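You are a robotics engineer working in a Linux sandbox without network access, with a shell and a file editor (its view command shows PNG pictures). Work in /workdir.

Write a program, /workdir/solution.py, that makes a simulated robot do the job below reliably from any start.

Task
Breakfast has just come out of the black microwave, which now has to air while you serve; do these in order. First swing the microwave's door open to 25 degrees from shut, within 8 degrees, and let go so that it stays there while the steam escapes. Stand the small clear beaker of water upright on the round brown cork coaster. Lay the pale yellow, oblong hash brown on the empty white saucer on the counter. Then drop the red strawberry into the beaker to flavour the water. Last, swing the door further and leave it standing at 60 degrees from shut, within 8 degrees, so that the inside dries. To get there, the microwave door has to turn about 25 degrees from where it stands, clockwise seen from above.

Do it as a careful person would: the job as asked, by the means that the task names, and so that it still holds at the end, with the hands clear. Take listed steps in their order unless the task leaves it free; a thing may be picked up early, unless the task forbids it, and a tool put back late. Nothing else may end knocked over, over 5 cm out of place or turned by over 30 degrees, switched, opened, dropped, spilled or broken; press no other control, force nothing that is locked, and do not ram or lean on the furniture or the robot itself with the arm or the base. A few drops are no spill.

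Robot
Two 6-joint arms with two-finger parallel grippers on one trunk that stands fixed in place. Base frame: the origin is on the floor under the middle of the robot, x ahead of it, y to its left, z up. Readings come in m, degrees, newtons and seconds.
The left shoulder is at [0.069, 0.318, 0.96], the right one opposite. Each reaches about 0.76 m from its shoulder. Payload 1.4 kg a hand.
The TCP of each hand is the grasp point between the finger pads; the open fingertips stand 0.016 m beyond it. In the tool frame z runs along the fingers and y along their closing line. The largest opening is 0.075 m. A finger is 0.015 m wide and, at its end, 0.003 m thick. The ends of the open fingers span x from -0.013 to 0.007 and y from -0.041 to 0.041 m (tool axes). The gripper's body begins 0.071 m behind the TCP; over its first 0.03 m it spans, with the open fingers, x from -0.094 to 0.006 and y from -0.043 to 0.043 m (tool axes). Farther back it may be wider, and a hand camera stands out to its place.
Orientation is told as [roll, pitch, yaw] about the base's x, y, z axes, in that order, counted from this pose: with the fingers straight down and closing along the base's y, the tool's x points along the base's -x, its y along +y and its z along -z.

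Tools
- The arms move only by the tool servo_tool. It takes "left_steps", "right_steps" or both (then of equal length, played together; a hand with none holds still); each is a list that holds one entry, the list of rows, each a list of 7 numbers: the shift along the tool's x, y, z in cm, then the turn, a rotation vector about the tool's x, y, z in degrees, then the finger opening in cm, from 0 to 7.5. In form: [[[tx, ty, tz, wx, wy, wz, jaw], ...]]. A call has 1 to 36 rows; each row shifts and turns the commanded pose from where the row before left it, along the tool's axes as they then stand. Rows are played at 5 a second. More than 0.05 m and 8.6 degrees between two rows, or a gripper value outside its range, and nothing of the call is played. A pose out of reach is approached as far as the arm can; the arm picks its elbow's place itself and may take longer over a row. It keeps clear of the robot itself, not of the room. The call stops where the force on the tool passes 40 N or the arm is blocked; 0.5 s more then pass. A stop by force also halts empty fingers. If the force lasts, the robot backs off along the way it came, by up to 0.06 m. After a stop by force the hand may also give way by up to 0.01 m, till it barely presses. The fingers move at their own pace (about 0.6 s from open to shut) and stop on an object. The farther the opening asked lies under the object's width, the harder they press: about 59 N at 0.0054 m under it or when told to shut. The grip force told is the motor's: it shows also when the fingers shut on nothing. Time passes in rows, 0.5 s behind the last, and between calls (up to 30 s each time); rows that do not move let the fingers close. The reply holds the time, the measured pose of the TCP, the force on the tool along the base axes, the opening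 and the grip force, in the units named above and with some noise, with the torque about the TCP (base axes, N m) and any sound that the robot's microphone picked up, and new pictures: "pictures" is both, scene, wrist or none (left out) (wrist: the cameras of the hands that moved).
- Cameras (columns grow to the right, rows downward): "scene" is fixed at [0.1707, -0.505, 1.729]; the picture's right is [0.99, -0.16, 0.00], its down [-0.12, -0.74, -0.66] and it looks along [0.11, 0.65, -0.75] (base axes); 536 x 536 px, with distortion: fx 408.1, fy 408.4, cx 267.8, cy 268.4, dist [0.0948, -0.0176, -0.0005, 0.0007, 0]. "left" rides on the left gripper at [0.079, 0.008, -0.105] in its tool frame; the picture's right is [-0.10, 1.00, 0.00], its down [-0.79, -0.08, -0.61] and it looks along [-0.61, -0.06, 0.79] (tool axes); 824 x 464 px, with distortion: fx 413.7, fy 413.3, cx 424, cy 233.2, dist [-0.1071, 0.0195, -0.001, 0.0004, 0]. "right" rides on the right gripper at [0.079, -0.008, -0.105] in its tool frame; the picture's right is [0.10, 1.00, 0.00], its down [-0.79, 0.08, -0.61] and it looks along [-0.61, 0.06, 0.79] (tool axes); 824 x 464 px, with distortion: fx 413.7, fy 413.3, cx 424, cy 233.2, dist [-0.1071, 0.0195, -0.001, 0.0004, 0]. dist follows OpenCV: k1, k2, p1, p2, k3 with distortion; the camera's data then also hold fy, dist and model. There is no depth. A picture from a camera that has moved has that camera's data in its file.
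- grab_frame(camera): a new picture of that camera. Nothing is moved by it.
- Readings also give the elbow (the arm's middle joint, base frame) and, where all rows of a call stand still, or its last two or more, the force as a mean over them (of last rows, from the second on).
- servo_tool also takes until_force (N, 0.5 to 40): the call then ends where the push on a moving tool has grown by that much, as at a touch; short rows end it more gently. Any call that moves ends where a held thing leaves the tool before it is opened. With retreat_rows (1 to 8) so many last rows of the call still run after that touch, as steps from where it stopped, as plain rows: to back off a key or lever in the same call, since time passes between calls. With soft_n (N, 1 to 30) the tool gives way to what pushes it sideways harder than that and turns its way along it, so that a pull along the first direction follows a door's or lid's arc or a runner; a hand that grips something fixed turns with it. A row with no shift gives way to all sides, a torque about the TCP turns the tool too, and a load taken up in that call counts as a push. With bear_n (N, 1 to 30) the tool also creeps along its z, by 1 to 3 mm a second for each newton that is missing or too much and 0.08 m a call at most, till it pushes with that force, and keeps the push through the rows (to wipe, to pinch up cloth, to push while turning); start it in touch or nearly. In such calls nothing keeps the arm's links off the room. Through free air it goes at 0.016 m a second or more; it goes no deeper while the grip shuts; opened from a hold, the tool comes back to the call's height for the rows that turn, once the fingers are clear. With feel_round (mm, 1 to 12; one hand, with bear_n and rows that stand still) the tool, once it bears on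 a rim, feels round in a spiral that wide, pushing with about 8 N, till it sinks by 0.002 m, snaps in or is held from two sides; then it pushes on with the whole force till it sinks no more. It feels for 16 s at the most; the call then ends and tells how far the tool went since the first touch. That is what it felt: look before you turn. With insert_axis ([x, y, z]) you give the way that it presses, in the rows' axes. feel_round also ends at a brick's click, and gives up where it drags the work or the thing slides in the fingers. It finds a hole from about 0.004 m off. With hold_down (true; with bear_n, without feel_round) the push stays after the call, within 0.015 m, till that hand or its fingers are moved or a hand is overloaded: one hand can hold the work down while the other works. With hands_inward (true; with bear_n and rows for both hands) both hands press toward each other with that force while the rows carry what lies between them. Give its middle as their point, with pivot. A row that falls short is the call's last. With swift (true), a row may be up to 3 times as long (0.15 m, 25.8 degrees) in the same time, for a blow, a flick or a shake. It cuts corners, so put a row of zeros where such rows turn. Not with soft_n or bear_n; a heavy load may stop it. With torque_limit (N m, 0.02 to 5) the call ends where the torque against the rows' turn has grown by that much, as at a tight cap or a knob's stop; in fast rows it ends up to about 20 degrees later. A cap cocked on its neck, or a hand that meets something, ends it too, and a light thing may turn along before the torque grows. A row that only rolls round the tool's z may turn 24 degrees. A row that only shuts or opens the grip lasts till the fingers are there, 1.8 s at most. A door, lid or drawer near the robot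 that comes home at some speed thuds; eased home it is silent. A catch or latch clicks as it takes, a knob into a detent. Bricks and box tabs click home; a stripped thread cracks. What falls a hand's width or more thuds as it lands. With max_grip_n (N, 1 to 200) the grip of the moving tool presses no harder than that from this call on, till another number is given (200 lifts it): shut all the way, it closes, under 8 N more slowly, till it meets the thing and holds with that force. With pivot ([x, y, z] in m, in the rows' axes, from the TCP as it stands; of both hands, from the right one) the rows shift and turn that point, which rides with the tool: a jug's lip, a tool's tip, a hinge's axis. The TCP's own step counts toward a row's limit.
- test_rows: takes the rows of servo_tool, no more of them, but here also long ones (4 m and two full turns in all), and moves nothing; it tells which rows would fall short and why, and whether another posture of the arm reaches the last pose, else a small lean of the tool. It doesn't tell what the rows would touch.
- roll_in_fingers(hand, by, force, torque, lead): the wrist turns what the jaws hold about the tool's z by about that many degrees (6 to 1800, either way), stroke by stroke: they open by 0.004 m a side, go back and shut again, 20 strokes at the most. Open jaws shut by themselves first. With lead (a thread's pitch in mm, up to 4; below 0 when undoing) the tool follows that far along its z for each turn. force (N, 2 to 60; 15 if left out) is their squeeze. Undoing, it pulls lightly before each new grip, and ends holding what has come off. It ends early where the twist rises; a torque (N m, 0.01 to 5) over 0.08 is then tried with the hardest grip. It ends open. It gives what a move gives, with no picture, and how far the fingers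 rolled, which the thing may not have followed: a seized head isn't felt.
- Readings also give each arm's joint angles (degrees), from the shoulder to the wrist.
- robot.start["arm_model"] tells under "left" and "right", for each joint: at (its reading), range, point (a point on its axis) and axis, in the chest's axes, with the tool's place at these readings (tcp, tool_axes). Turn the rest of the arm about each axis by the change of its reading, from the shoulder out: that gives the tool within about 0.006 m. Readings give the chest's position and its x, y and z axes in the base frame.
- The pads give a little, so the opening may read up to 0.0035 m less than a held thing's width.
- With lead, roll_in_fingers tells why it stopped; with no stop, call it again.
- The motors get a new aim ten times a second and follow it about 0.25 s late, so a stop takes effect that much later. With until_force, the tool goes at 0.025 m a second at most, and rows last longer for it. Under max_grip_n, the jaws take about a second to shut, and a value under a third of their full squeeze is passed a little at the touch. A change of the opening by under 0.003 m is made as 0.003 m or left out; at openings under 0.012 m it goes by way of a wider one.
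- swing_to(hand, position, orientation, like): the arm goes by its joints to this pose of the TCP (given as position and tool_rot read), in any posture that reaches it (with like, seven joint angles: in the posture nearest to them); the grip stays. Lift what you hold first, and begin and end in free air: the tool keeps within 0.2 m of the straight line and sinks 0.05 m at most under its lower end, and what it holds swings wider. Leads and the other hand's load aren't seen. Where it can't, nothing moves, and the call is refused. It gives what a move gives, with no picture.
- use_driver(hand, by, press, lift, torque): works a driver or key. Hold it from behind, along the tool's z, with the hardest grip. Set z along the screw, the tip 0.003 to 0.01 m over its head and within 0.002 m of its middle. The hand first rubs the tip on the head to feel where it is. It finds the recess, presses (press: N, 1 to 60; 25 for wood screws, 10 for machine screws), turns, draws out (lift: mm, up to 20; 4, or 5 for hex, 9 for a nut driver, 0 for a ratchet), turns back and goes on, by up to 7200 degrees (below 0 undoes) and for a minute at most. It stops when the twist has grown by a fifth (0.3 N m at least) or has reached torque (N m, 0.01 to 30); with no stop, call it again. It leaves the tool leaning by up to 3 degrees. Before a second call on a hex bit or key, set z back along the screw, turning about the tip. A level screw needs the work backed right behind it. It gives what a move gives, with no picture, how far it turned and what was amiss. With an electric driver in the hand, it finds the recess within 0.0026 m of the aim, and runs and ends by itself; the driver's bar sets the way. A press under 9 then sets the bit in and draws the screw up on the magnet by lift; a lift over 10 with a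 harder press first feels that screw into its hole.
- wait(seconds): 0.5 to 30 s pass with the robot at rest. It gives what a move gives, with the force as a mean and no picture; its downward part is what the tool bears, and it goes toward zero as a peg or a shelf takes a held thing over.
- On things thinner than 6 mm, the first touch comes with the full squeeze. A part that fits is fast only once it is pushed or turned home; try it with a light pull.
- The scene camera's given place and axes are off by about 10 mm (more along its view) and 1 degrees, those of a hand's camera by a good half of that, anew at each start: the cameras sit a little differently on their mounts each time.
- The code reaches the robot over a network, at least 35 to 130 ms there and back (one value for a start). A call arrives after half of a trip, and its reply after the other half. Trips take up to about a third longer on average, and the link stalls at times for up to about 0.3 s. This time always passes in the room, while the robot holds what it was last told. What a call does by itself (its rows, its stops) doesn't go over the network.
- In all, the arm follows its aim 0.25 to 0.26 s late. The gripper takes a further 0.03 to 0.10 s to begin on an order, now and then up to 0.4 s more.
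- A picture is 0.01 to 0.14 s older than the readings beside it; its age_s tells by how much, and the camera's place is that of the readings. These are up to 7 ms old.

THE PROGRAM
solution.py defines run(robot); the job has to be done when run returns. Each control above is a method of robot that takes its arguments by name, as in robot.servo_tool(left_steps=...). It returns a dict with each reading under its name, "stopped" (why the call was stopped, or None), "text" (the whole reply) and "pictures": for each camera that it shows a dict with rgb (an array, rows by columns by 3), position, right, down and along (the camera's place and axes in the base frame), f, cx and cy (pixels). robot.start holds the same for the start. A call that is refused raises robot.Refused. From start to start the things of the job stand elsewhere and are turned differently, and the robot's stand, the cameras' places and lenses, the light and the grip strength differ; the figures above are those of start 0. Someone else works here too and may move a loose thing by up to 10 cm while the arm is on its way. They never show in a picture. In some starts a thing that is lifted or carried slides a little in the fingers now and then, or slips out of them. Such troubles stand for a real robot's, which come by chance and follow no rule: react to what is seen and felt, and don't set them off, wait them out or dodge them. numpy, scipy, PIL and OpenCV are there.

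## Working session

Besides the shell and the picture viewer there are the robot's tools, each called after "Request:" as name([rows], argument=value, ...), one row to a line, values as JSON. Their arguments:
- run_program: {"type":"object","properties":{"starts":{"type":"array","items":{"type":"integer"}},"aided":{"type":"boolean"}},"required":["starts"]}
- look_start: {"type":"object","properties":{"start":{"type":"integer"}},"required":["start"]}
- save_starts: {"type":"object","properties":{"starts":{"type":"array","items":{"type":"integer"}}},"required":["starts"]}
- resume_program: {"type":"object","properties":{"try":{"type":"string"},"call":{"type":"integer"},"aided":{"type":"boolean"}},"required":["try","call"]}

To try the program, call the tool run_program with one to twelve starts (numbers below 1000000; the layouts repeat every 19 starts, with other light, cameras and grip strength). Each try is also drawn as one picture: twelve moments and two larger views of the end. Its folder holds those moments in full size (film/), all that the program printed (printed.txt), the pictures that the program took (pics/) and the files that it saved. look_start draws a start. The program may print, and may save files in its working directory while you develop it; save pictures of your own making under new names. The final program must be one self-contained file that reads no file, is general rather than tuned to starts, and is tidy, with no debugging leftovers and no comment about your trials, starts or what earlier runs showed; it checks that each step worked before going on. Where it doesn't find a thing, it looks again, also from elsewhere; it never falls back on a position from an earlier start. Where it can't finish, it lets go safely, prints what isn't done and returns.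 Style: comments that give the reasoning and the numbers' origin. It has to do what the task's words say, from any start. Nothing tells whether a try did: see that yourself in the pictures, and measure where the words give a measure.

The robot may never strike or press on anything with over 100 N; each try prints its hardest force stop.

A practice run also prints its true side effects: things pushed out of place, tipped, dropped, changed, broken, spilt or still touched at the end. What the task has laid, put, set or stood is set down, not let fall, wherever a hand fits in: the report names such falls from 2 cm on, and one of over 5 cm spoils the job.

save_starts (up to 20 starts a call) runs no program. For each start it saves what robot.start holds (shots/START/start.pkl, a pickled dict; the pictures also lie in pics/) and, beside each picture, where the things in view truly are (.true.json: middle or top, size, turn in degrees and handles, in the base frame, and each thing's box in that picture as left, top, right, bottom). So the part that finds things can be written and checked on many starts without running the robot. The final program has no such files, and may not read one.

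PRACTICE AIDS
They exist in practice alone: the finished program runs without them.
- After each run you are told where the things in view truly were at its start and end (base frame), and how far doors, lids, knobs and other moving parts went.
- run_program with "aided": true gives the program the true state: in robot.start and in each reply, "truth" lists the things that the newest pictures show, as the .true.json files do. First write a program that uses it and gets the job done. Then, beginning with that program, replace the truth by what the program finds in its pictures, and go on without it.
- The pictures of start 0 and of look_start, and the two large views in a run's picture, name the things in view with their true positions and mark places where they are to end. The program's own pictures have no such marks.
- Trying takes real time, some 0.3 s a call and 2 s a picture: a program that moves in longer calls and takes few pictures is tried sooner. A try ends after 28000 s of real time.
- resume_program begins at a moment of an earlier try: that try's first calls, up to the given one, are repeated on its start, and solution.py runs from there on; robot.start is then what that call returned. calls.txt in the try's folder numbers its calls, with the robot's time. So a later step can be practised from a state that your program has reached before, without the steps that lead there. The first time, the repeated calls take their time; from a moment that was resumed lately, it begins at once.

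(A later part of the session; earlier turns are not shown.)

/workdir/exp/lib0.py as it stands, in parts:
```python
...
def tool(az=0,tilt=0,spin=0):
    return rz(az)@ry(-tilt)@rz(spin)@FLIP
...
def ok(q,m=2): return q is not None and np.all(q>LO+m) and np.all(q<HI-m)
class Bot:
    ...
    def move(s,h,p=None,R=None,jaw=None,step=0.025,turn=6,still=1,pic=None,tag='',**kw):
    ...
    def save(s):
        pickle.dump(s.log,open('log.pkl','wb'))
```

Request:
run_program(starts=[2], aided=true)

```text
start 2: the program ran to its end; ended at 49 s after 29 calls; force stops 0; side effects: none; picture: runs/002_start2/film.png
truly, at the start (base frame, m): microwave door middle [0.493, 0.626, 1.006], turned to 0.0 degrees (shut 0.0, open 100.0); water beaker middle [0.392, -0.06, 0.89], turned 65.0 degrees; cork coaster middle [0.379, 0.105, 0.853], turned -119.0 degrees; hash brown middle [0.494, 0.18, 0.858], turned -90.0 degrees; side saucer middle [0.389, 0.25, 0.863], turned -90.0 degrees; strawberry middle [0.487, 0.009, 0.865], turned -58.0 degrees; microwave start button middle [0.477, 0.355, 0.901], slid to -0.0 (shut 0.0, open 0.002); microwave time dial middle [0.468, 0.377, 1.012], turned to 0.0 degrees (shut 0.0, open 330.0); funnel middle [0.612, -0.273, 0.97], turned -90.0 degrees; saucer middle [0.629, 0.22, 0.863], turned -80.0 degrees; stone coaster middle [0.568, 0.067, 0.888], turned -90.0 degrees; stone coaster middle [0.568, 0.067, 0.877], turned -90.0 degrees; stone coaster middle [0.569, 0.065, 0.899], turned -90.0 degrees; stone coaster middle [0.568, 0.065, 0.91], turned -90.0 degrees; stone coaster middle [0.569, 0.064, 0.866], turned -90.0 degrees; stone coaster middle [0.571, 0.064, 0.855], turned -90.0 degrees
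truly, at the end (base frame, m): microwave door middle [0.493, 0.626, 1.006], turned to 0.0 degrees (shut 0.0, open 100.0); water beaker middle [0.392, -0.06, 0.89], turned 65.0 degrees; cork coaster middle [0.379, 0.105, 0.853], turned -119.0 degrees; hash brown middle [0.494, 0.18, 0.858], turned -90.0 degrees; side saucer middle [0.389, 0.25, 0.863], turned -90.0 degrees; strawberry middle [0.487, 0.009, 0.865], turned -58.0 degrees; microwave time dial middle [0.468, 0.377, 1.012], turned to 0.0 degrees (shut 0.0, open 330.0); microwave start button middle [0.477, 0.355, 0.901], slid to -0.0 (shut 0.0, open 0.002); microwave stop button middle [0.477, 0.399, 0.901], slid to -0.0 (shut 0.0, open 0.002); stone coaster middle [0.568, 0.065, 0.91], turned -90.0 degrees; stone coaster middle [0.569, 0.065, 0.899], turned -90.0 degrees; stone coaster middle [0.568, 0.067, 0.888], turned -90.0 degrees; stone coaster middle [0.568, 0.067, 0.877], turned -90.0 degrees; stone coaster middle [0.569, 0.064, 0.866], turned -90.0 degrees; stone coaster middle [0.571, 0.064, 0.855], turned -90.0 degrees; serving board middle [0.689, -0.12, 0.985], turned -90.0 degrees
truly, parts that move: microwave door turns from 0 (shut) to 100 (open) degrees: 0 at the start, 0 to 0 on the way, 0 at the end; microwave start button slides from 0 (shut) to 2 (open) mm: -0 at the start, -0 to -0 on the way, -0 at the end; microwave time dial turns from 0 (shut) to 330 (open) degrees: 0 at the start, 0 to 0 on the way, 0 at the end; microwave stop button slides from 0 (shut) to 2 (open) mm: -0 at the start, -0 to -0 on the way, -0 at the end
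102.6, 39.5] None
[32.6214 13.9848 83.3759 72.6495 90.4551  2.5817]
look left t 26.9 cmd [0.34 0.12 1.  ] err mm [-3.3  1.3  0.9] deg [-0.  -0.   0.1] F [-4.2, 1.8, -2.1] gap 0.075 0.1 q [32.7, 13.2, 0.0, 84.1, 72.6, 90.5, 2.8] None
[ 31.1606  -5.2493 109.1939  41.061   90.6657   0.9508]
look left t 28.7 cmd [0.36 0.12 1.  ] err mm [-0.1 -1.9 -1.2] deg [ 0.3  0.6 -0. ] F [2.4, -3.2, 1.8] gap 0.075 0.2 q [31.4, -4.5, 0.0, 108.5, 41.7, 90.8, 1.2] None
[27.6211 26.337  72.0317 81.6313 90.     27.6211]
look left t 31.1 cmd [0.36 0.12 0.98] err mm [-1.5  0.   1.1] deg [ 0.3 -0.3 -0.8] F [-4.2, 1.7, -2.5] gap 0.075 0.1 q [28.0, 26.0, 0.0, 72.3, 81.6, 90.4, 27.2] None
[ -0.0483 -10.5348  89.8877  86.5185  84.9097 -19.4171]
look left t 33.7 cmd [0.28 0.3  1.08] err mm [ 1.1  0.2 -2. ] deg [0.3 0.1 0.1] F [2.0, -1.3, 0.6] gap 0.075 0.1 q [0.2, -10.4, 0.0, 90.2, 86.1, 85.3, -19.2] None
[ -7.2334 -44.1888 127.1516  47.7449  99.746    8.2865]
look left t 36.2 cmd [0.28 0.35 1.05] err mm [-1.  -0.8  1.6] deg [-0.1  0.2 -0.6] F [1.5, -1.2, 2.8] gap 0.075 0.1 q [-7.4, -44.2, 0.0, 126.6, 48.3, 99.1, 7.8] None
[-23.6253 -29.7584 112.3834  67.4247  88.1883  -3.1406]
look left t 37.8 cmd [0.25 0.38 1.05] err mm [-0.5 -0.9 -0.6] deg [ 0.3 -0.1  0.2] F [-1.6, -1.6, -3.3] gap 0.075 0.0 q [-23.1, -30.2, 0.0, 112.8, 67.2, 88.7, -2.6] None
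[34.3157 -0.9887 81.4709 84.9636 93.6692 13.8469]
look right t 40.2 cmd [ 0.28 -0.15  1.08] err mm [0.3 0.1 0.2] deg [ 0.4  0.1 -0.1] F [-2.1, -2.5, -2.9] gap 0.075 0.0 q [34.0, -1.0, 0.0, 81.5, 84.9, 93.2, 13.8] None
[46.9163  9.8859 77.4971 73.4178 95.7115 15.9496]
look right t 42.0 cmd [ 0.3  -0.05  1.05] err mm [-1.7 -2.   2.1] deg [-0.2  0.7 -0. ] F [0.8, 0.0, 0.1] gap 0.075 0.0 q [46.7, 10.0, 0.0, 76.7, 74.6, 95.3, 15.9] None
[ 53.1951  23.1011  59.5634  85.0345 105.8934  51.4715]
look right t 43.7 cmd [0.3  0.   1.05] err mm [ 0.1 -0.2  1. ] deg [0.3 0.1 0.3] F [-2.3, -5.5, -4.9] gap 0.075 0.0 q [53.1, 22.9, 0.0, 59.6, 84.9, 105.6, 51.1] None
[52.0466 23.9385 61.5859 64.6634 93.5166  6.1102]
look right t 46.1 cmd [0.34 0.05 1.05] err mm [-1.9 -1.7  2.4] deg [ 0.  -0.4 -0.6] F [-0.9, -2.1, -0.5] gap 0.075 0.0 q [52.3, 23.2, 0.0, 62.1, 64.6, 94.2, 6.7] None
[ 41.7008   4.0686  83.7233  77.0051 103.1515  39.9381]
look right t 48.5 cmd [ 0.3  -0.1   1.05] err mm [-0.3  3.6 -1.9] deg [0.1 0.1 0.4] F [0.9, 2.2, 2.3] gap 0.075 0.0 q [42.2, 4.4, 0.0, 83.8, 76.6, 103.1, 40.0] None
dict_keys(['stopped', 'text', 'taken', 'truth', 'pictures']) taken
```

```bash
cd /workdir; ls runs/002_start2 runs/002_start2/pics | head -40; head -50 runs/002_start2/printed.txt; cat runs/002_start2/calls.txt | head -5
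```

```text
runs/002_start2:
calls.txt
film
film.png
log.pkl
pics
printed.txt
solution.py

runs/002_start2/pics:
000_left.json
000_left.png
000_right.json
000_right.png
000_scene.json
000_scene.png
010_right.json
010_right.png
011_right.json
011_right.png
013_right.json
013_right.png
014_right.json
014_right.png
017_left.json
017_left.png
017_scene.json
017_scene.png
018_left.json
018_left.png
019_left.json
019_left.png
020_left.json
020_left.png
022_left.json
022_left.png
023_left.json
023_left.png
024_left.json
024_left.png
[ -0.2431   7.8303 118.2304  53.638   90.2987  -0.2431] [-0.3, 7.8, 0.0, 118.2, 53.6, 90.3, -0.3]
up left t 1.8 cmd [0.3066 0.3021 1.0053] err mm [-0.5  0.4 -4.2] deg [-0.   0.8  0.1] F [0.2, -0.3, -1.0] gap 0.075 0.1 q [-0.3, 4.5, 0.0, 95.2, 80.8, 90.3, -0.3] None
still left t 2.7 cmd [0.3066 0.3021 1.0053] err mm [-0.5  0.4 -4.2] deg [-0.   0.8  0.1] F [0.9, 0.5, -1.1] gap 0.075 0.1 q [-0.3, 4.5, 0.0, 95.2, 80.8, 90.3, -0.3] None
still left t 3.7 cmd [0.3066 0.3021 1.0053] err mm [-0.5  0.4 -4.1] deg [-0.   0.8  0.1] F [0.7, 0.2, -1.6] gap 0.075 0.1 q [-0.3, 4.5, 0.0, 95.2, 80.8, 90.3, -0.3] None
still left t 4.7 cmd [0.3066 0.3021 1.0053] err mm [-0.4  0.4 -4.1] deg [-0.   0.8  0.1] F [0.8, 0.8, -2.1] gap 0.075 0.0 q [-0.3, 4.5, 0.0, 95.2, 80.8, 90.3, -0.3] None
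[ -0.3072   7.9513 118.3876  53.7638  89.5005  -0.3072] [-0.2, 7.9, 0.0, 118.4, 53.7, 89.5, -0.3]
up right t 6.4 cmd [ 0.305  -0.3001  1.0044] err mm [-1.1 -0.4 -3.4] deg [-0.   0.7  0. ] F [-3.2, -0.3, -2.3] gap 0.075 0.0 q [-0.4, 4.2, 0.0, 95.6, 81.0, 89.5, -0.4] None
still right t 7.4 cmd [ 0.305  -0.3001  1.0044] err mm [-1.1 -0.6 -3.3] deg [ 0.   0.7 -0.1] F [-1.4, 0.3, -1.9] gap 0.075 0.1 q [-0.5, 4.2, 0.0, 95.6, 81.0, 89.5, -0.4] None
still right t 8.3 cmd [ 0.305  -0.3001  1.0044] err mm [-1.1 -0.6 -3.2] deg [ 0.   0.7 -0.1] F [-0.1, 0.9, -1.7] gap 0.075 0.0 q [-0.5, 4.2, 0.0, 95.5, 81.0, 89.5, -0.4] None
still right t 9.3 cmd [ 0.305  -0.3001  1.0044] err mm [-1.1 -0.6 -3.2] deg [ 0.   0.6 -0.1] F [-0.8, 0.9, -2.6] gap 0.075 0.1 q [-0.5, 4.2, 0.0, 95.5, 81.0, 89.5, -0.4] None
time: 9.3
left_position: [0.3062, 0.3025, 1.0016]
left_tool_rot: [0.3, 0.4, 0.1]
left_force: [0.7, 0.2, -1.6]
left_mean force: [0.78, -0.1, -1.23]
left_ft_torque: [0.03, -0.02, 0.01]
left_finger_gap: 0.075
left_grip_force: 0.0
left_joint angles: [-0.3, 4.4, 0.0, 95.2, 80.8, 90.3, -0.3]
left_elbow: [0.1, 0.3001, 1.2231]
right_position: [0.3039, -0.3007, 1.0012]
right_tool_rot: [0.5, 0.7, -0.1]
right_force: [-0.8, 0.9, -2.6]
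right_mean force: [-0.32, 0.38, -1.86]
right_ft_torque: [0.05, -0.05, -0.01]
right_finger_gap: 0.075
right_grip_force: 0.1
right_joint angles: [-0.5, 4.2, 0.0, 95.5, 81.0, 89.5, -0.4]
right_elbow: [0.099, -0.3, 1.2229]
right joints allow a turn about the tool's z of: [120.0, -120.0]
chest position: [-0.0001, -0.0, 0.96]
chest axes: [[1.0, 0.0, 0.0], [0.0, 1.0, 0.0], [0.0, 0.0, 1.0]]
dict_keys(['stopped', 'text', 'time', 'left_position', 'left_tool_rot', 'left_force', 'left_mean force', 'left_ft_torque', 'left_finger_gap', 'left_grip_force', 'left_joint angles', 'left_elbow', 'right_position', 'right_tool_rot', 'right_force', 'right_mean force', 'right_ft_torque', 'right_finger_gap', 'right_grip_force', 'right_joint angles', 'right_elbow', "right joints allow a turn about the tool's z of", 'chest position', 'chest axes', 'truth', 'pictures'])
jaw right t 10.8 cmd [ 0.305  -0.3001  1.0044] err mm [-0.8 -0.9 -1.9] deg [ 0.   0.5 -0.1] F [0.2, 0.6, -1.5] gap 0.0499 0.2 q [-0.5, 4.2, 0.0, 95.2, 81.2, 89.5, -0.4] None
jaw right t 12.4 cmd [ 0.305  -0.3001  1.0044] err mm [-0.7 -0.7 -1.9] deg [-0.   0.5  0. ] F [1.0, 1.0, 0.1] gap 0.0251 0.0 q [-0.4, 4.2, 0.0, 95.2, 81.2, 89.5, -0.4] None
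jaw right t 14.0 cmd [ 0.305  -0.3001  1.0044] err mm [-0.7 -0.8 -1.8] deg [-0.   0.5  0. ] F [0.8, 0.8, -0.3] gap 0.0 40.7 q [-0.4, 4.2, 0.0, 95.2, 81.2, 89.5, -0.4] None
jaw right t 15.9 cmd [ 0.305  -0.3001  1.0044] err mm [-0.7 -0.8 -1.8] deg [-0.   0.5  0. ] F [1.4, 0.4, 0.1] gap 0.075 0.1 q [-0.4, 4.2, 0.0, 95.2, 81.2, 89.5, -0.4] None
park right t 17.7 cmd [ 0.22 -0.33  1.05] err mm [ 1.6 -1.2  0.7] deg [-0.4 -0.6 -0. ] F [0.6, 2.6, -0.9] gap 0.075 0.1 q [-10.7, -24.9, 0.0, 106.7, 82.9, 87.5, -10.4] None
look left t 19.3 cmd [0.24 0.33 1.05] err mm [ 1.1 -0.3  0.6] deg [ 0.2 -0.  -0. ] F [3.0, 1.1, 3.9] gap 0.075 0.0 q [-9.2, -20.5, 0.0, 104.1, 81.6, 87.8, -9.0] None
[24.4971 -5.9465 86.0201 86.2235 96.1608 23.7562]
look left t 21.2 cmd [0.28 0.2  1.08] err mm [-1.3 -0.5 -1.2] deg [-0.2  0.  -0.2] F [-3.3, 2.0, -3.9] gap 0.075 0.1 q [24.6, -6.3, 0.0, 86.6, 85.9, 96.0, 23.8] None
[39.8225  6.7575 80.5592 77.8934 92.5306  9.494 ]
look left t 23.0 cmd [0.3  0.1  1.05] err mm [-0.7  3.3  0.7] deg [0.5 0.2 0.5] F [-1.8, 1.5, -2.4] gap 0.075 0.2 q [39.6, 6.6, 0.0, 80.5, 78.6, 92.8, 9.6] None
[ 41.7008   4.0686  83.7233  77.0051 103.1515  39.9381]
look left t 25.0 cmd [0.3  0.1  1.05] err mm [ 0.9 -0.5 -1.4] deg [-0.2  0.5 -0.3] F [2.6, -1.5, 1.7] gap 0.075 0.1 q [41.4, 4.5, 0.0, 83.5, 77.0, 102.6, 39.5] None
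[32.6214 13.9848 83.3759 72.6495 90.4551  2.5817]
look left t 26.9 cmd [0.34 0.12 1.  ] err mm [-3.3  1.3  0.9] deg [-0.  -0.   0.1] F [-4.2, 1.8, -2.1] gap 0.075 0.1 q [32.7, 13.2, 0.0, 84.1, 72.6, 90.5, 2.8] None
[ 31.1606  -5.2493 109.1939  41.061   90.6657   0.9508]
look left t 28.7 cmd [0.36 0.12 1.  ] err mm [-0.1 -1.9 -1.2] deg [ 0.3  0.6 -0. ] F [2.4, -3.2, 1.8] gap 0.075 0.2 q [31.4, -4.5, 0.0, 108.5, 41.7, 90.8, 1.2] None
[27.6211 26.337  72.0317 81.6313 90.     27.6211]
1 1.8 s servo_tool
2 2.7 s servo_tool
3 3.7 s servo_tool
4 4.7 s servo_tool
5 6.4 s servo_tool
```

View /workdir/runs/002_start2/film.png

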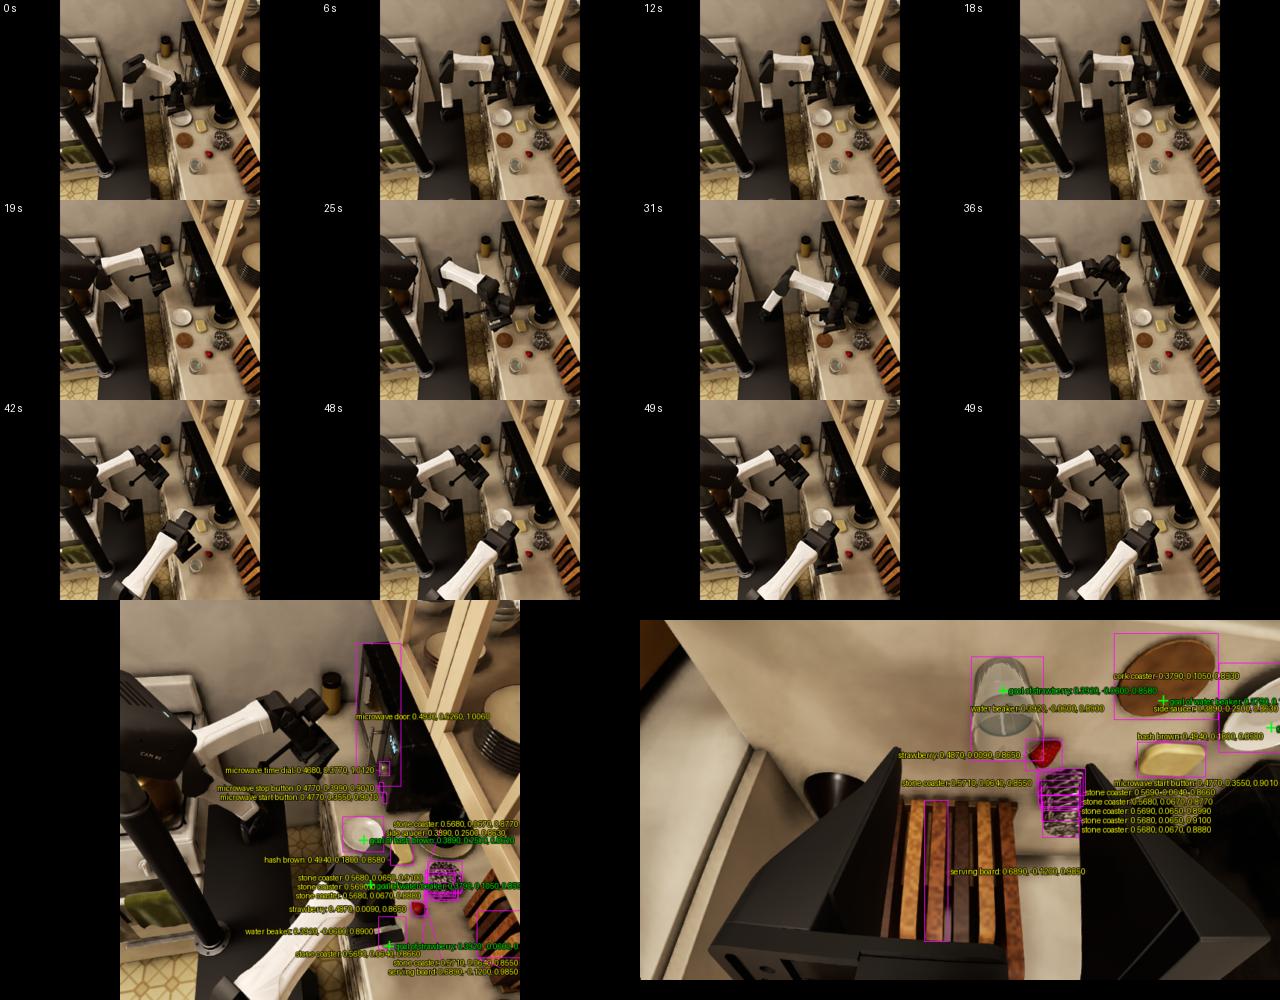

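```bash
cd /workdir; cat > dev.py <<'E'
import numpy as np,cv2,pickle,json
from PIL import Image
from scipy.spatial.transform import Rotation as Rot
np.set_printoptions(precision=4,suppress=True,linewidth=160)
def camR(c): return np.array([c['right'],c['down'],c['along']],float).T
def proj(c,P,R=None,t=None):
    R=camR(c) if R is None else R; t=np.array(c['position']) if t is None else t
    X=(np.asarray(P,float)-t)@R; z=np.maximum(X[...,2],1e-3); x=X[...,0]/z;y=X[...,1]/z; r2=np.minimum(x*x+y*y,2.5)
    k1,k2,p1,p2,k3=c['dist']; g=1+k1*r2+k2*r2*r2
    return np.stack([c['f']*(x*g+2*p1*x*y+p2*(r2+2*x*x))+c['cx'],c['fy']*(y*g+p1*(r2+2*y*y)+2*p2*x*y)+c['cy']],-1)
def circ(c,r,z,n=48):
    a=np.linspace(0,2*np.pi,n,endpoint=False); return np.c_[c[0]+r*np.cos(a),c[1]+r*np.sin(a),np.full(n,z)]
def curves(things):
    out=[]
    for t in things:
        n=t['name'];c=t['centre']
        if n=='cork coaster': out.append(circ(c,.047,.856))
        if n=='side saucer': out.append(circ(c,.061,.875))
        if n=='water beaker': out+= [circ(c,.029,c[2]+.04),circ(c,.024,c[2]-.04)]
        if n=='strawberry': out.append(circ(c,.017,c[2]))
        if n=='hash brown':
            a=np.radians(t['yaw']);u=np.array([np.cos(a),np.sin(a),0]);v=np.array([-u[1],u[0],0])
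            out.append(np.array([np.array(c)+u*.04*i+v*.027*j for i,j in((1,1),(1,-1),(-1,-1),(-1,1))]))
        if n=='microwave door':
            h=np.array(t['handles'][0]);out.append(h+np.outer(np.r_[np.linspace(-.08,.08,8),np.linspace(.08,-.08,8)],[0,0,1]))
    return out
def overlay(c,things,R=None,t=None):
    im=c['rgb'].copy()
    for P in curves(things):
        if ((P-c['position'])@camR(c))[:,2].min()<0.02: continue
        cv2.polylines(im,[np.round(proj(c,P,R,t)*16).astype(np.int32)],True,(0,255,0),1,cv2.LINE_AA,4)
    return im
def sheet(ims,fn,cols=2,scale=1):
    ims=[cv2.resize(i,None,fx=scale,fy=scale,interpolation=cv2.INTER_AREA if scale<1 else cv2.INTER_CUBIC) if scale!=1 else i for i in ims]
    h=max(i.shape[0] for i in ims);w=max(i.shape[1] for i in ims)
    W=np.zeros((h*((len(ims)+cols-1)//cols),w*cols,3),np.uint8)
    for k,i in enumerate(ims):
        if i.ndim==2: i=np.dstack([i]*3)
        W[(k//cols)*h:(k//cols)*h+i.shape[0],(k%cols)*w:(k%cols)*w+i.shape[1]]=i
    Image.fromarray(W).save(fn)
E
python3 -c "
from dev import *
L=pickle.load(open('runs/002_start2/log.pkl','rb'))
T=L[0][2]['truth']; print(type(T), T if not isinstance(T,list) else T[0])
ims=[overlay(r['pictures'][c[0]],T) for tag,c,r in L if tag=='look']
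sheet([ims[i] for i in (0,2,4,5,6,8,11,13)],'v/a.png')
"
```

```text
<class 'list'> {'name': 'microwave door', 'centre': [0.493, 0.626, 1.006], 'handles': [[0.441, 0.461, 1.006]], 'moves': 'turns', 'axis': [0.0, 0.0, -1.0], 'pivot': [0.479, 0.818, 1.0], 'now': 0.0, 'shut_open': [0.0, 100.0]}
```

View /workdir/v/a.png

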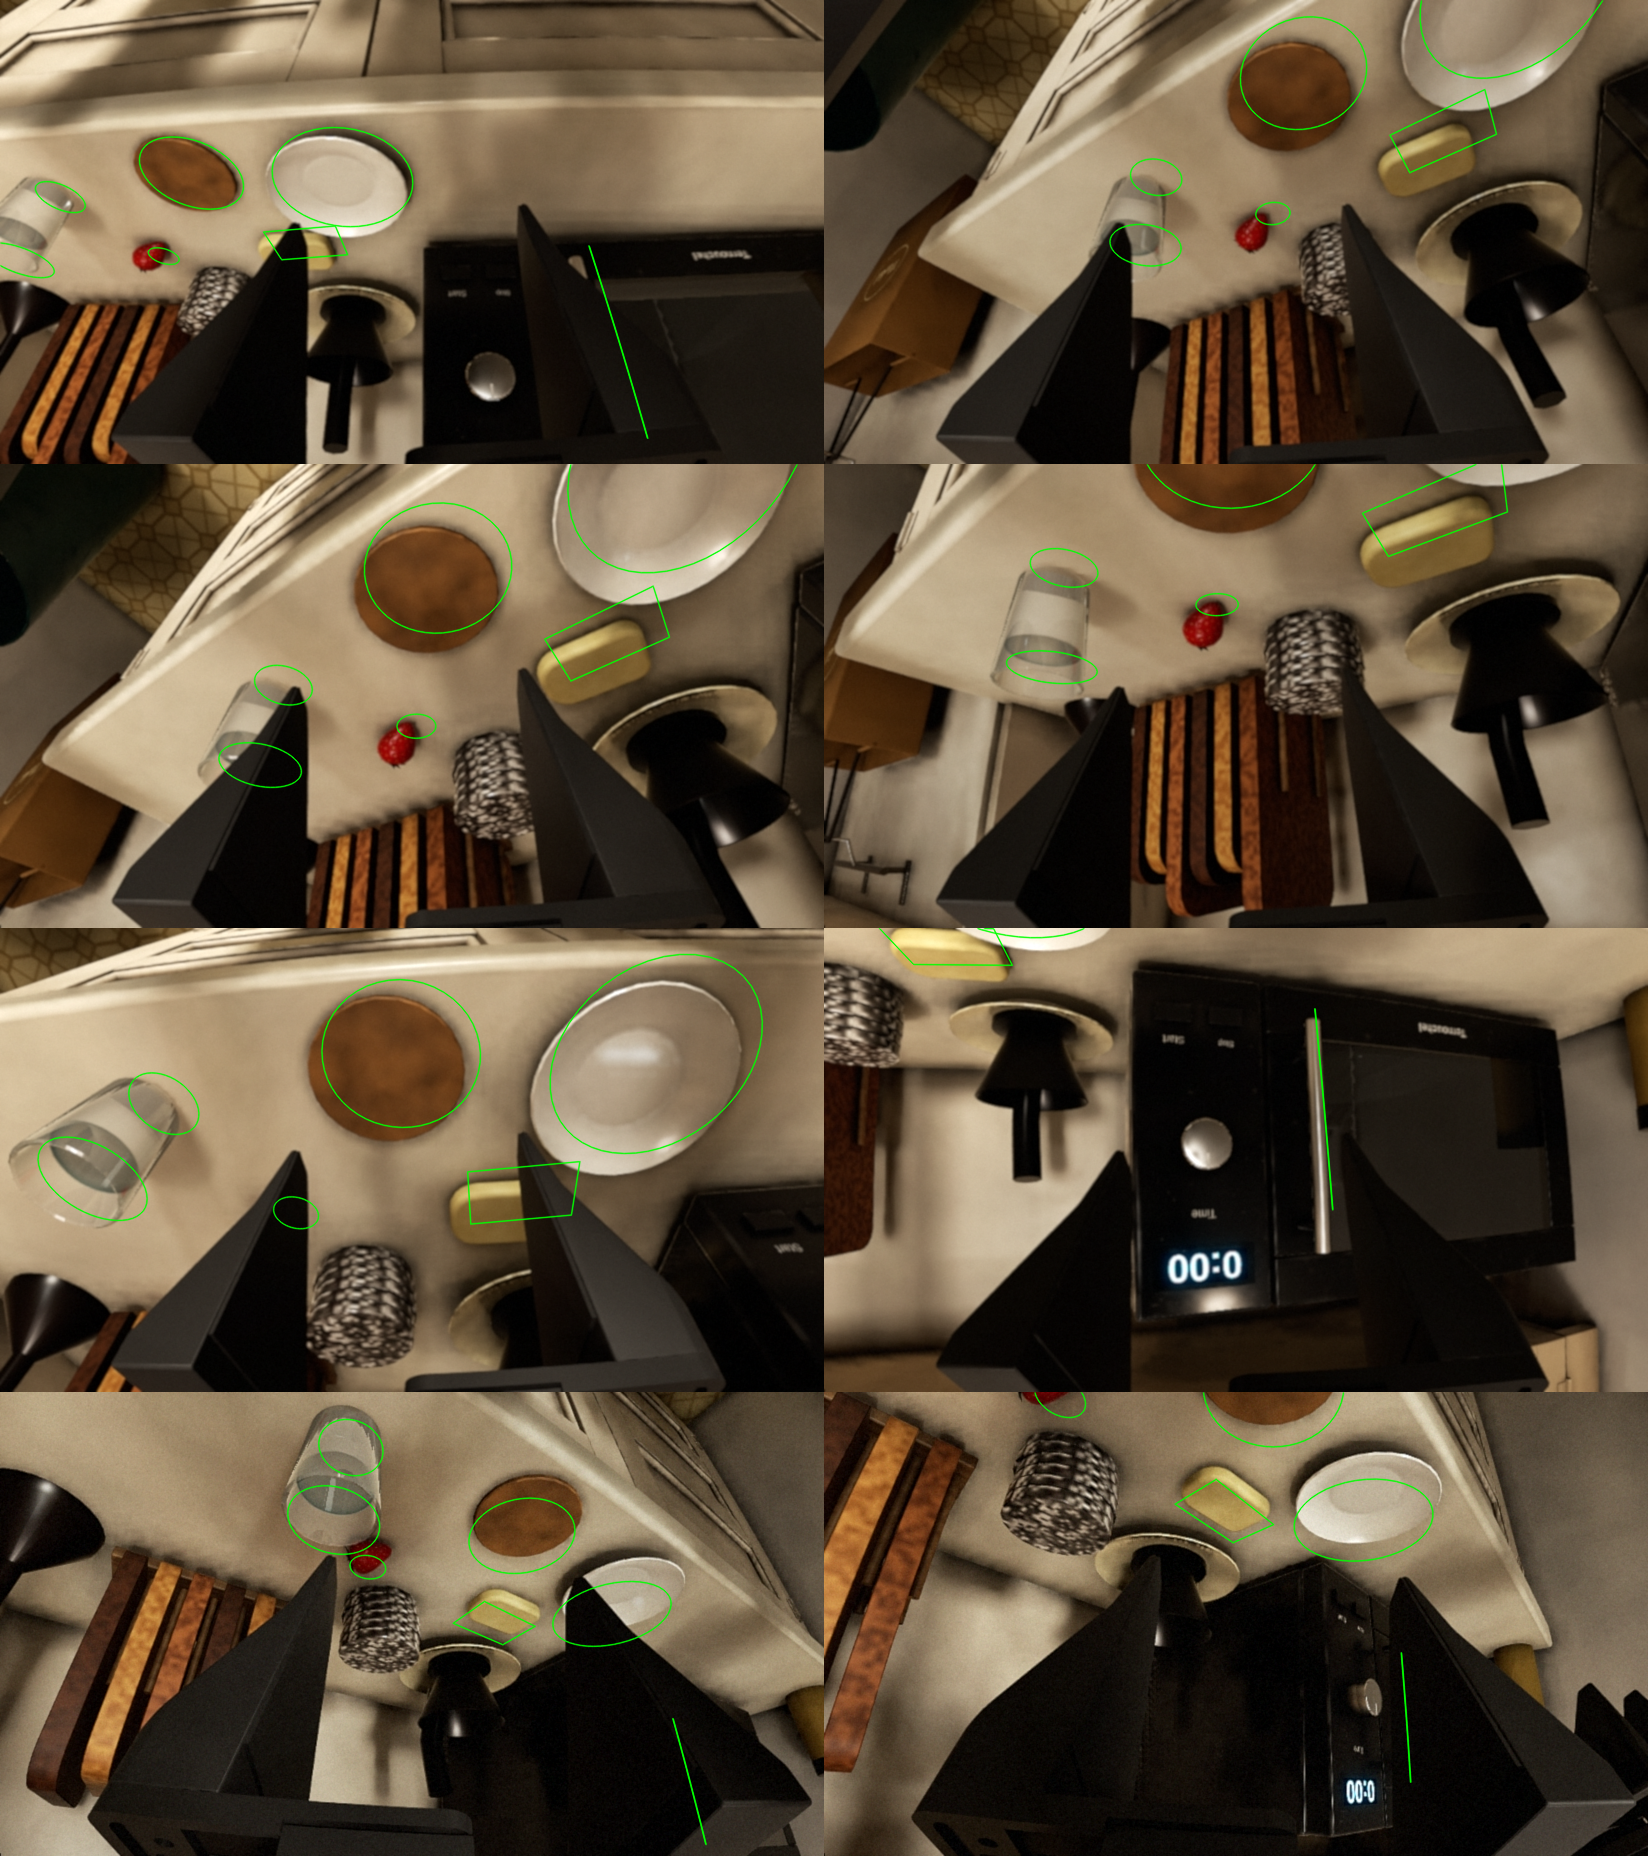

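```bash
cd /workdir; cat >> dev.py <<'E'
def rays(c,uv,R=None):
    K=np.array([[c['f'],0,c['cx']],[0,c['fy'],c['cy']],[0,0,1]])
    n=cv2.undistortPoints(np.asarray(uv,float).reshape(-1,1,2),K,np.array(c['dist'],float)).reshape(-1,2)
    return np.c_[n,np.ones(len(n))]@(camR(c) if R is None else R).T
def start(s): return pickle.load(open(f'/workdir/shots/{s}/start.pkl','rb'))
def truth(s):
    out={}
    for c in('scene','left','right'):
        for t in json.load(open(f'/workdir/shots/{s}/pics/000_{c}.true.json'))['things']: out[t['name']]=t
    return out
def line(im,c,a,b,col=(0,255,0)):
    P=np.linspace(a,b,30); ok=((P-c['position'])@camR(c))[:,2]>0.02
    if ok.sum()>1: cv2.polylines(im,[np.round(proj(c,P[ok])*16).astype(np.int32)],False,col,1,cv2.LINE_AA,4)
def box(im,c,lo,hi,col=(0,255,0)):
    for ax in range(3):
        for i in(0,1):
            for j in(0,1):
                a=np.array(lo,float);o=[k for k in range(3) if k!=ax]
                a[o[0]]=(lo,hi)[i][o[0]];a[o[1]]=(lo,hi)[j][o[1]];b=a.copy();b[ax]=hi[ax];line(im,c,a,b,col)
E
python3 -c "
from dev import *
A=[];B=[]
for s,uv in [(2,(420,172)),(6,(200,169)),(1,(200,130)),(0,(420,195)),(7,(150,168)),(13,(400,200)),(3,(120,165)),(14,(200,172))]:
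    c=start(s)['pictures']['scene'];d=rays(c,[uv])[0];p=c['position']
    n=np.array([d[2],-d[0]]);n/=np.linalg.norm(n);A.append(n);B.append(n@p[[0,2]])
x=np.linalg.lstsq(np.array(A),np.array(B),rcond=None)[0];print(x,np.array(A)@x-B)
ims=[]
for s in (0,2,6,7,13,14):
    c=start(s)['pictures']['scene'];im=(255*(c['rgb']/255)**.6).astype('uint8')
    line(im,c,[x[0],-.4,x[1]],[x[0],.9,x[1]],(255,0,0))
    box(im,c,[.479,.32,.865],[.8,.82,1.147]); line(im,c,[.3,-.35,.85],[.3,.95,.85],(0,0,255))
    ims.append(im)
sheet(ims,'v/a.png',3)
"
```

```text
[0.4913 1.2576] [ 0.0207 -0.026   0.022   0.035  -0.0064 -0.0725  0.0253 -0.0015]
```

View /workdir/v/a.png

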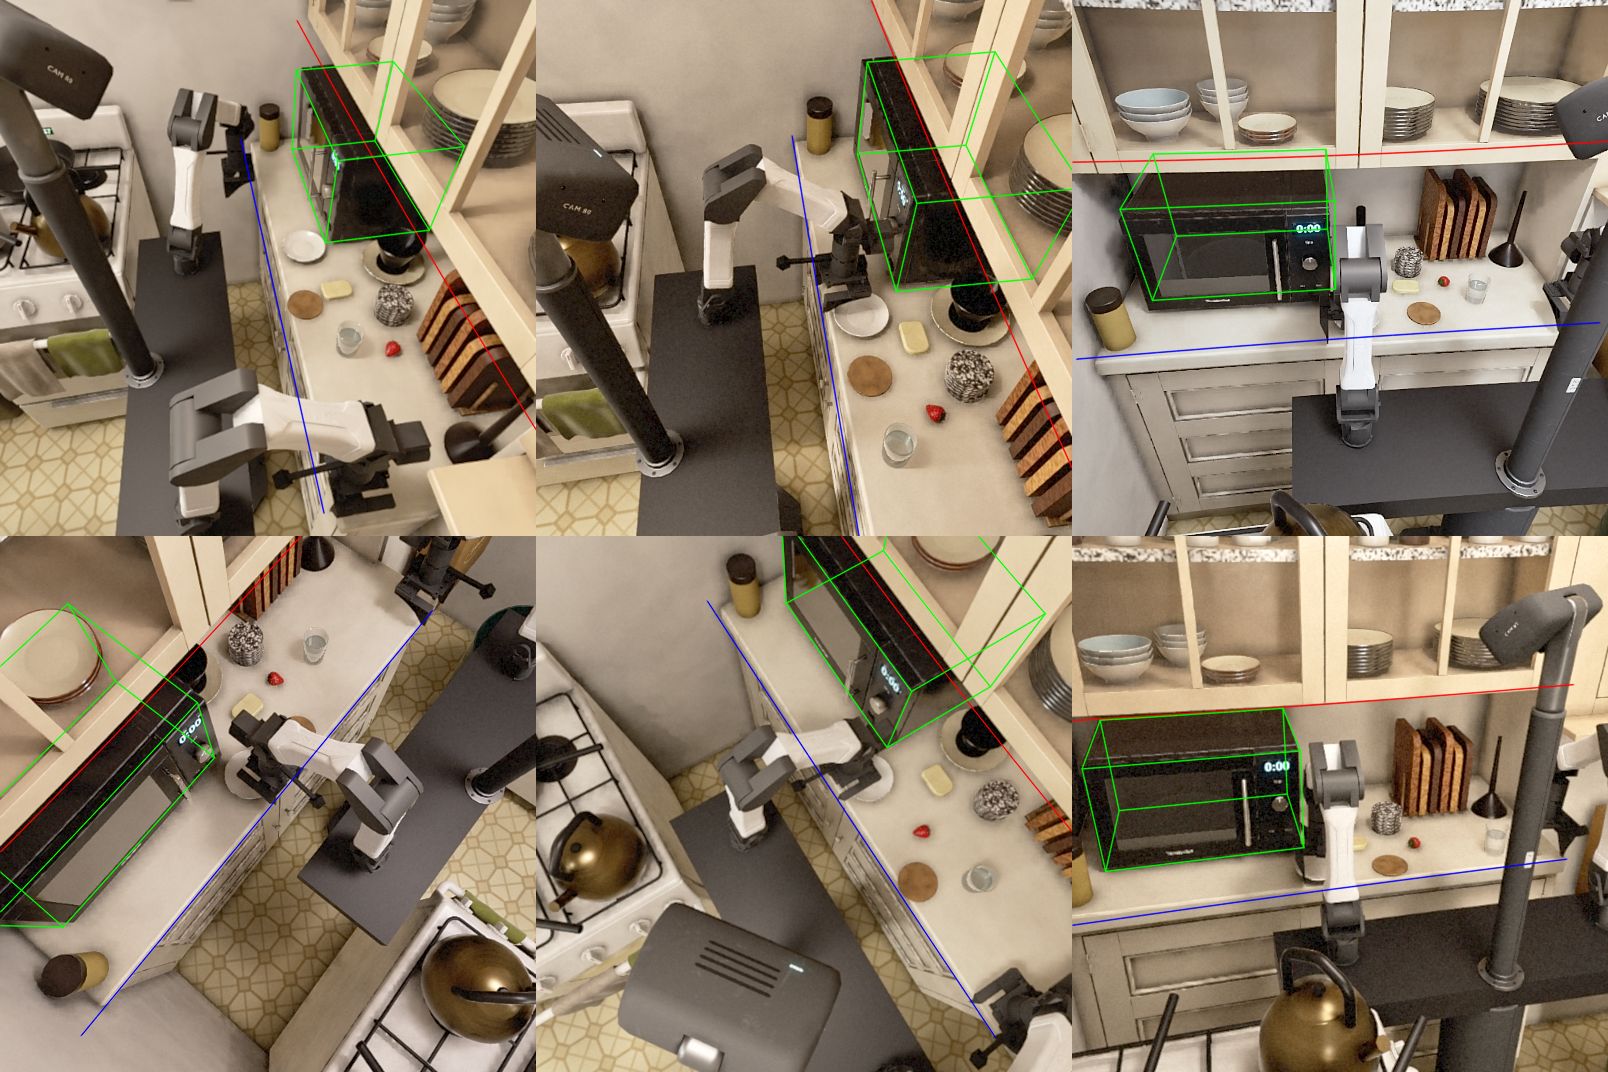

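```bash
cd /workdir; python3 -c "
from dev import *
A=[];B=[]
for s,uv in [(2,(444,205)),(6,(200,170)),(0,(432,230)),(7,(160,135)),(13,(450,152)),(14,(200,169)),(15,(120,137)),(10,(110,135))]:
    c=start(s)['pictures']['scene'];d=rays(c,[uv])[0];p=c['position']
    n=np.array([d[2],-d[0]]);n/=np.linalg.norm(n);A.append(n);B.append(n@p[[0,2]])
x=np.linalg.lstsq(np.array(A),np.array(B),rcond=None)[0];print(x,np.array(A)@x-B)
# shelf corner on the right
def tri(obs):
    M=np.zeros((3,3));v=np.zeros(3)
    for s,uv,off in obs:
        c=start(s)['pictures']['scene'];d=rays(c,[uv])[0];d/=np.linalg.norm(d);P=np.eye(3)-np.outer(d,d);M+=P;v+=P@(c['position']+off)
    return np.linalg.solve(M,v)
print(tri([(0,(428,470),[0,0,0]),(8,(406,218),[0,0,0]),(16,(414,466),[.05,0,0])]))
"
cat > exp/e2.py <<'E'
def run(robot):
    b=Bot(robot)
    try:
        for h in('left','right'):
            p,R=b.cmd[h]
            b.move(h,[p[0],p[1],max(p[2],0.98)],tag='up')
        b.move('right',[0.22,-0.28,1.05],tool(0,15),tag='park')
        b.move('left',[0.24,0.33,1.05],tool(0,15),pic='both',tag='look')
        for p,az,ti,sp in [([0.27,0.2,1.06],-10,12,0),([0.27,0.05,1.06],-30,15,0),([0.27,0.05,1.06],0,18,0),([0.32,0.1,1.0],-30,10,0),([0.33,0.0,1.0],-45,30,0),([0.36,0.14,0.98],0,0,0),([0.40,0.2,0.98],-15,15,-70),([0.36,0.15,0.98],-25,10,70),([0.27,0.2,1.06],-10,12,0),([0.25,0.36,1.05],15,30,0)]:
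            b.move('left',p,tool(az,ti,sp),pic='wrist',tag='look')
        b.move('left',[0.2,0.4,1.05],tool(25,20),tag='park')
        for p,az,ti,sp in [([0.27,-0.15,1.06],20,12,0),([0.27,0.0,1.06],30,20,0),([0.27,0.0,1.06],0,20,0),([0.32,-0.08,1.0],35,10,0),([0.32,0.02,1.0],50,25,0),([0.30,-0.15,1.0],30,30,0),([0.36,-0.05,0.99],40,15,-50),([0.27,-0.15,1.06],20,12,0)]:
            b.move('right',p,tool(az,ti,sp),pic='wrist',tag='look')
    finally: b.save()
E
cat exp/lib0.py exp/e2.py > solution.py
```

```text
[0.5419 1.2281] [ 0.0041 -0.0223 -0.0012 -0.0132  0.0081  0.017   0.0059  0.0017]
[ 0.4141 -0.3464  1.1199]
```

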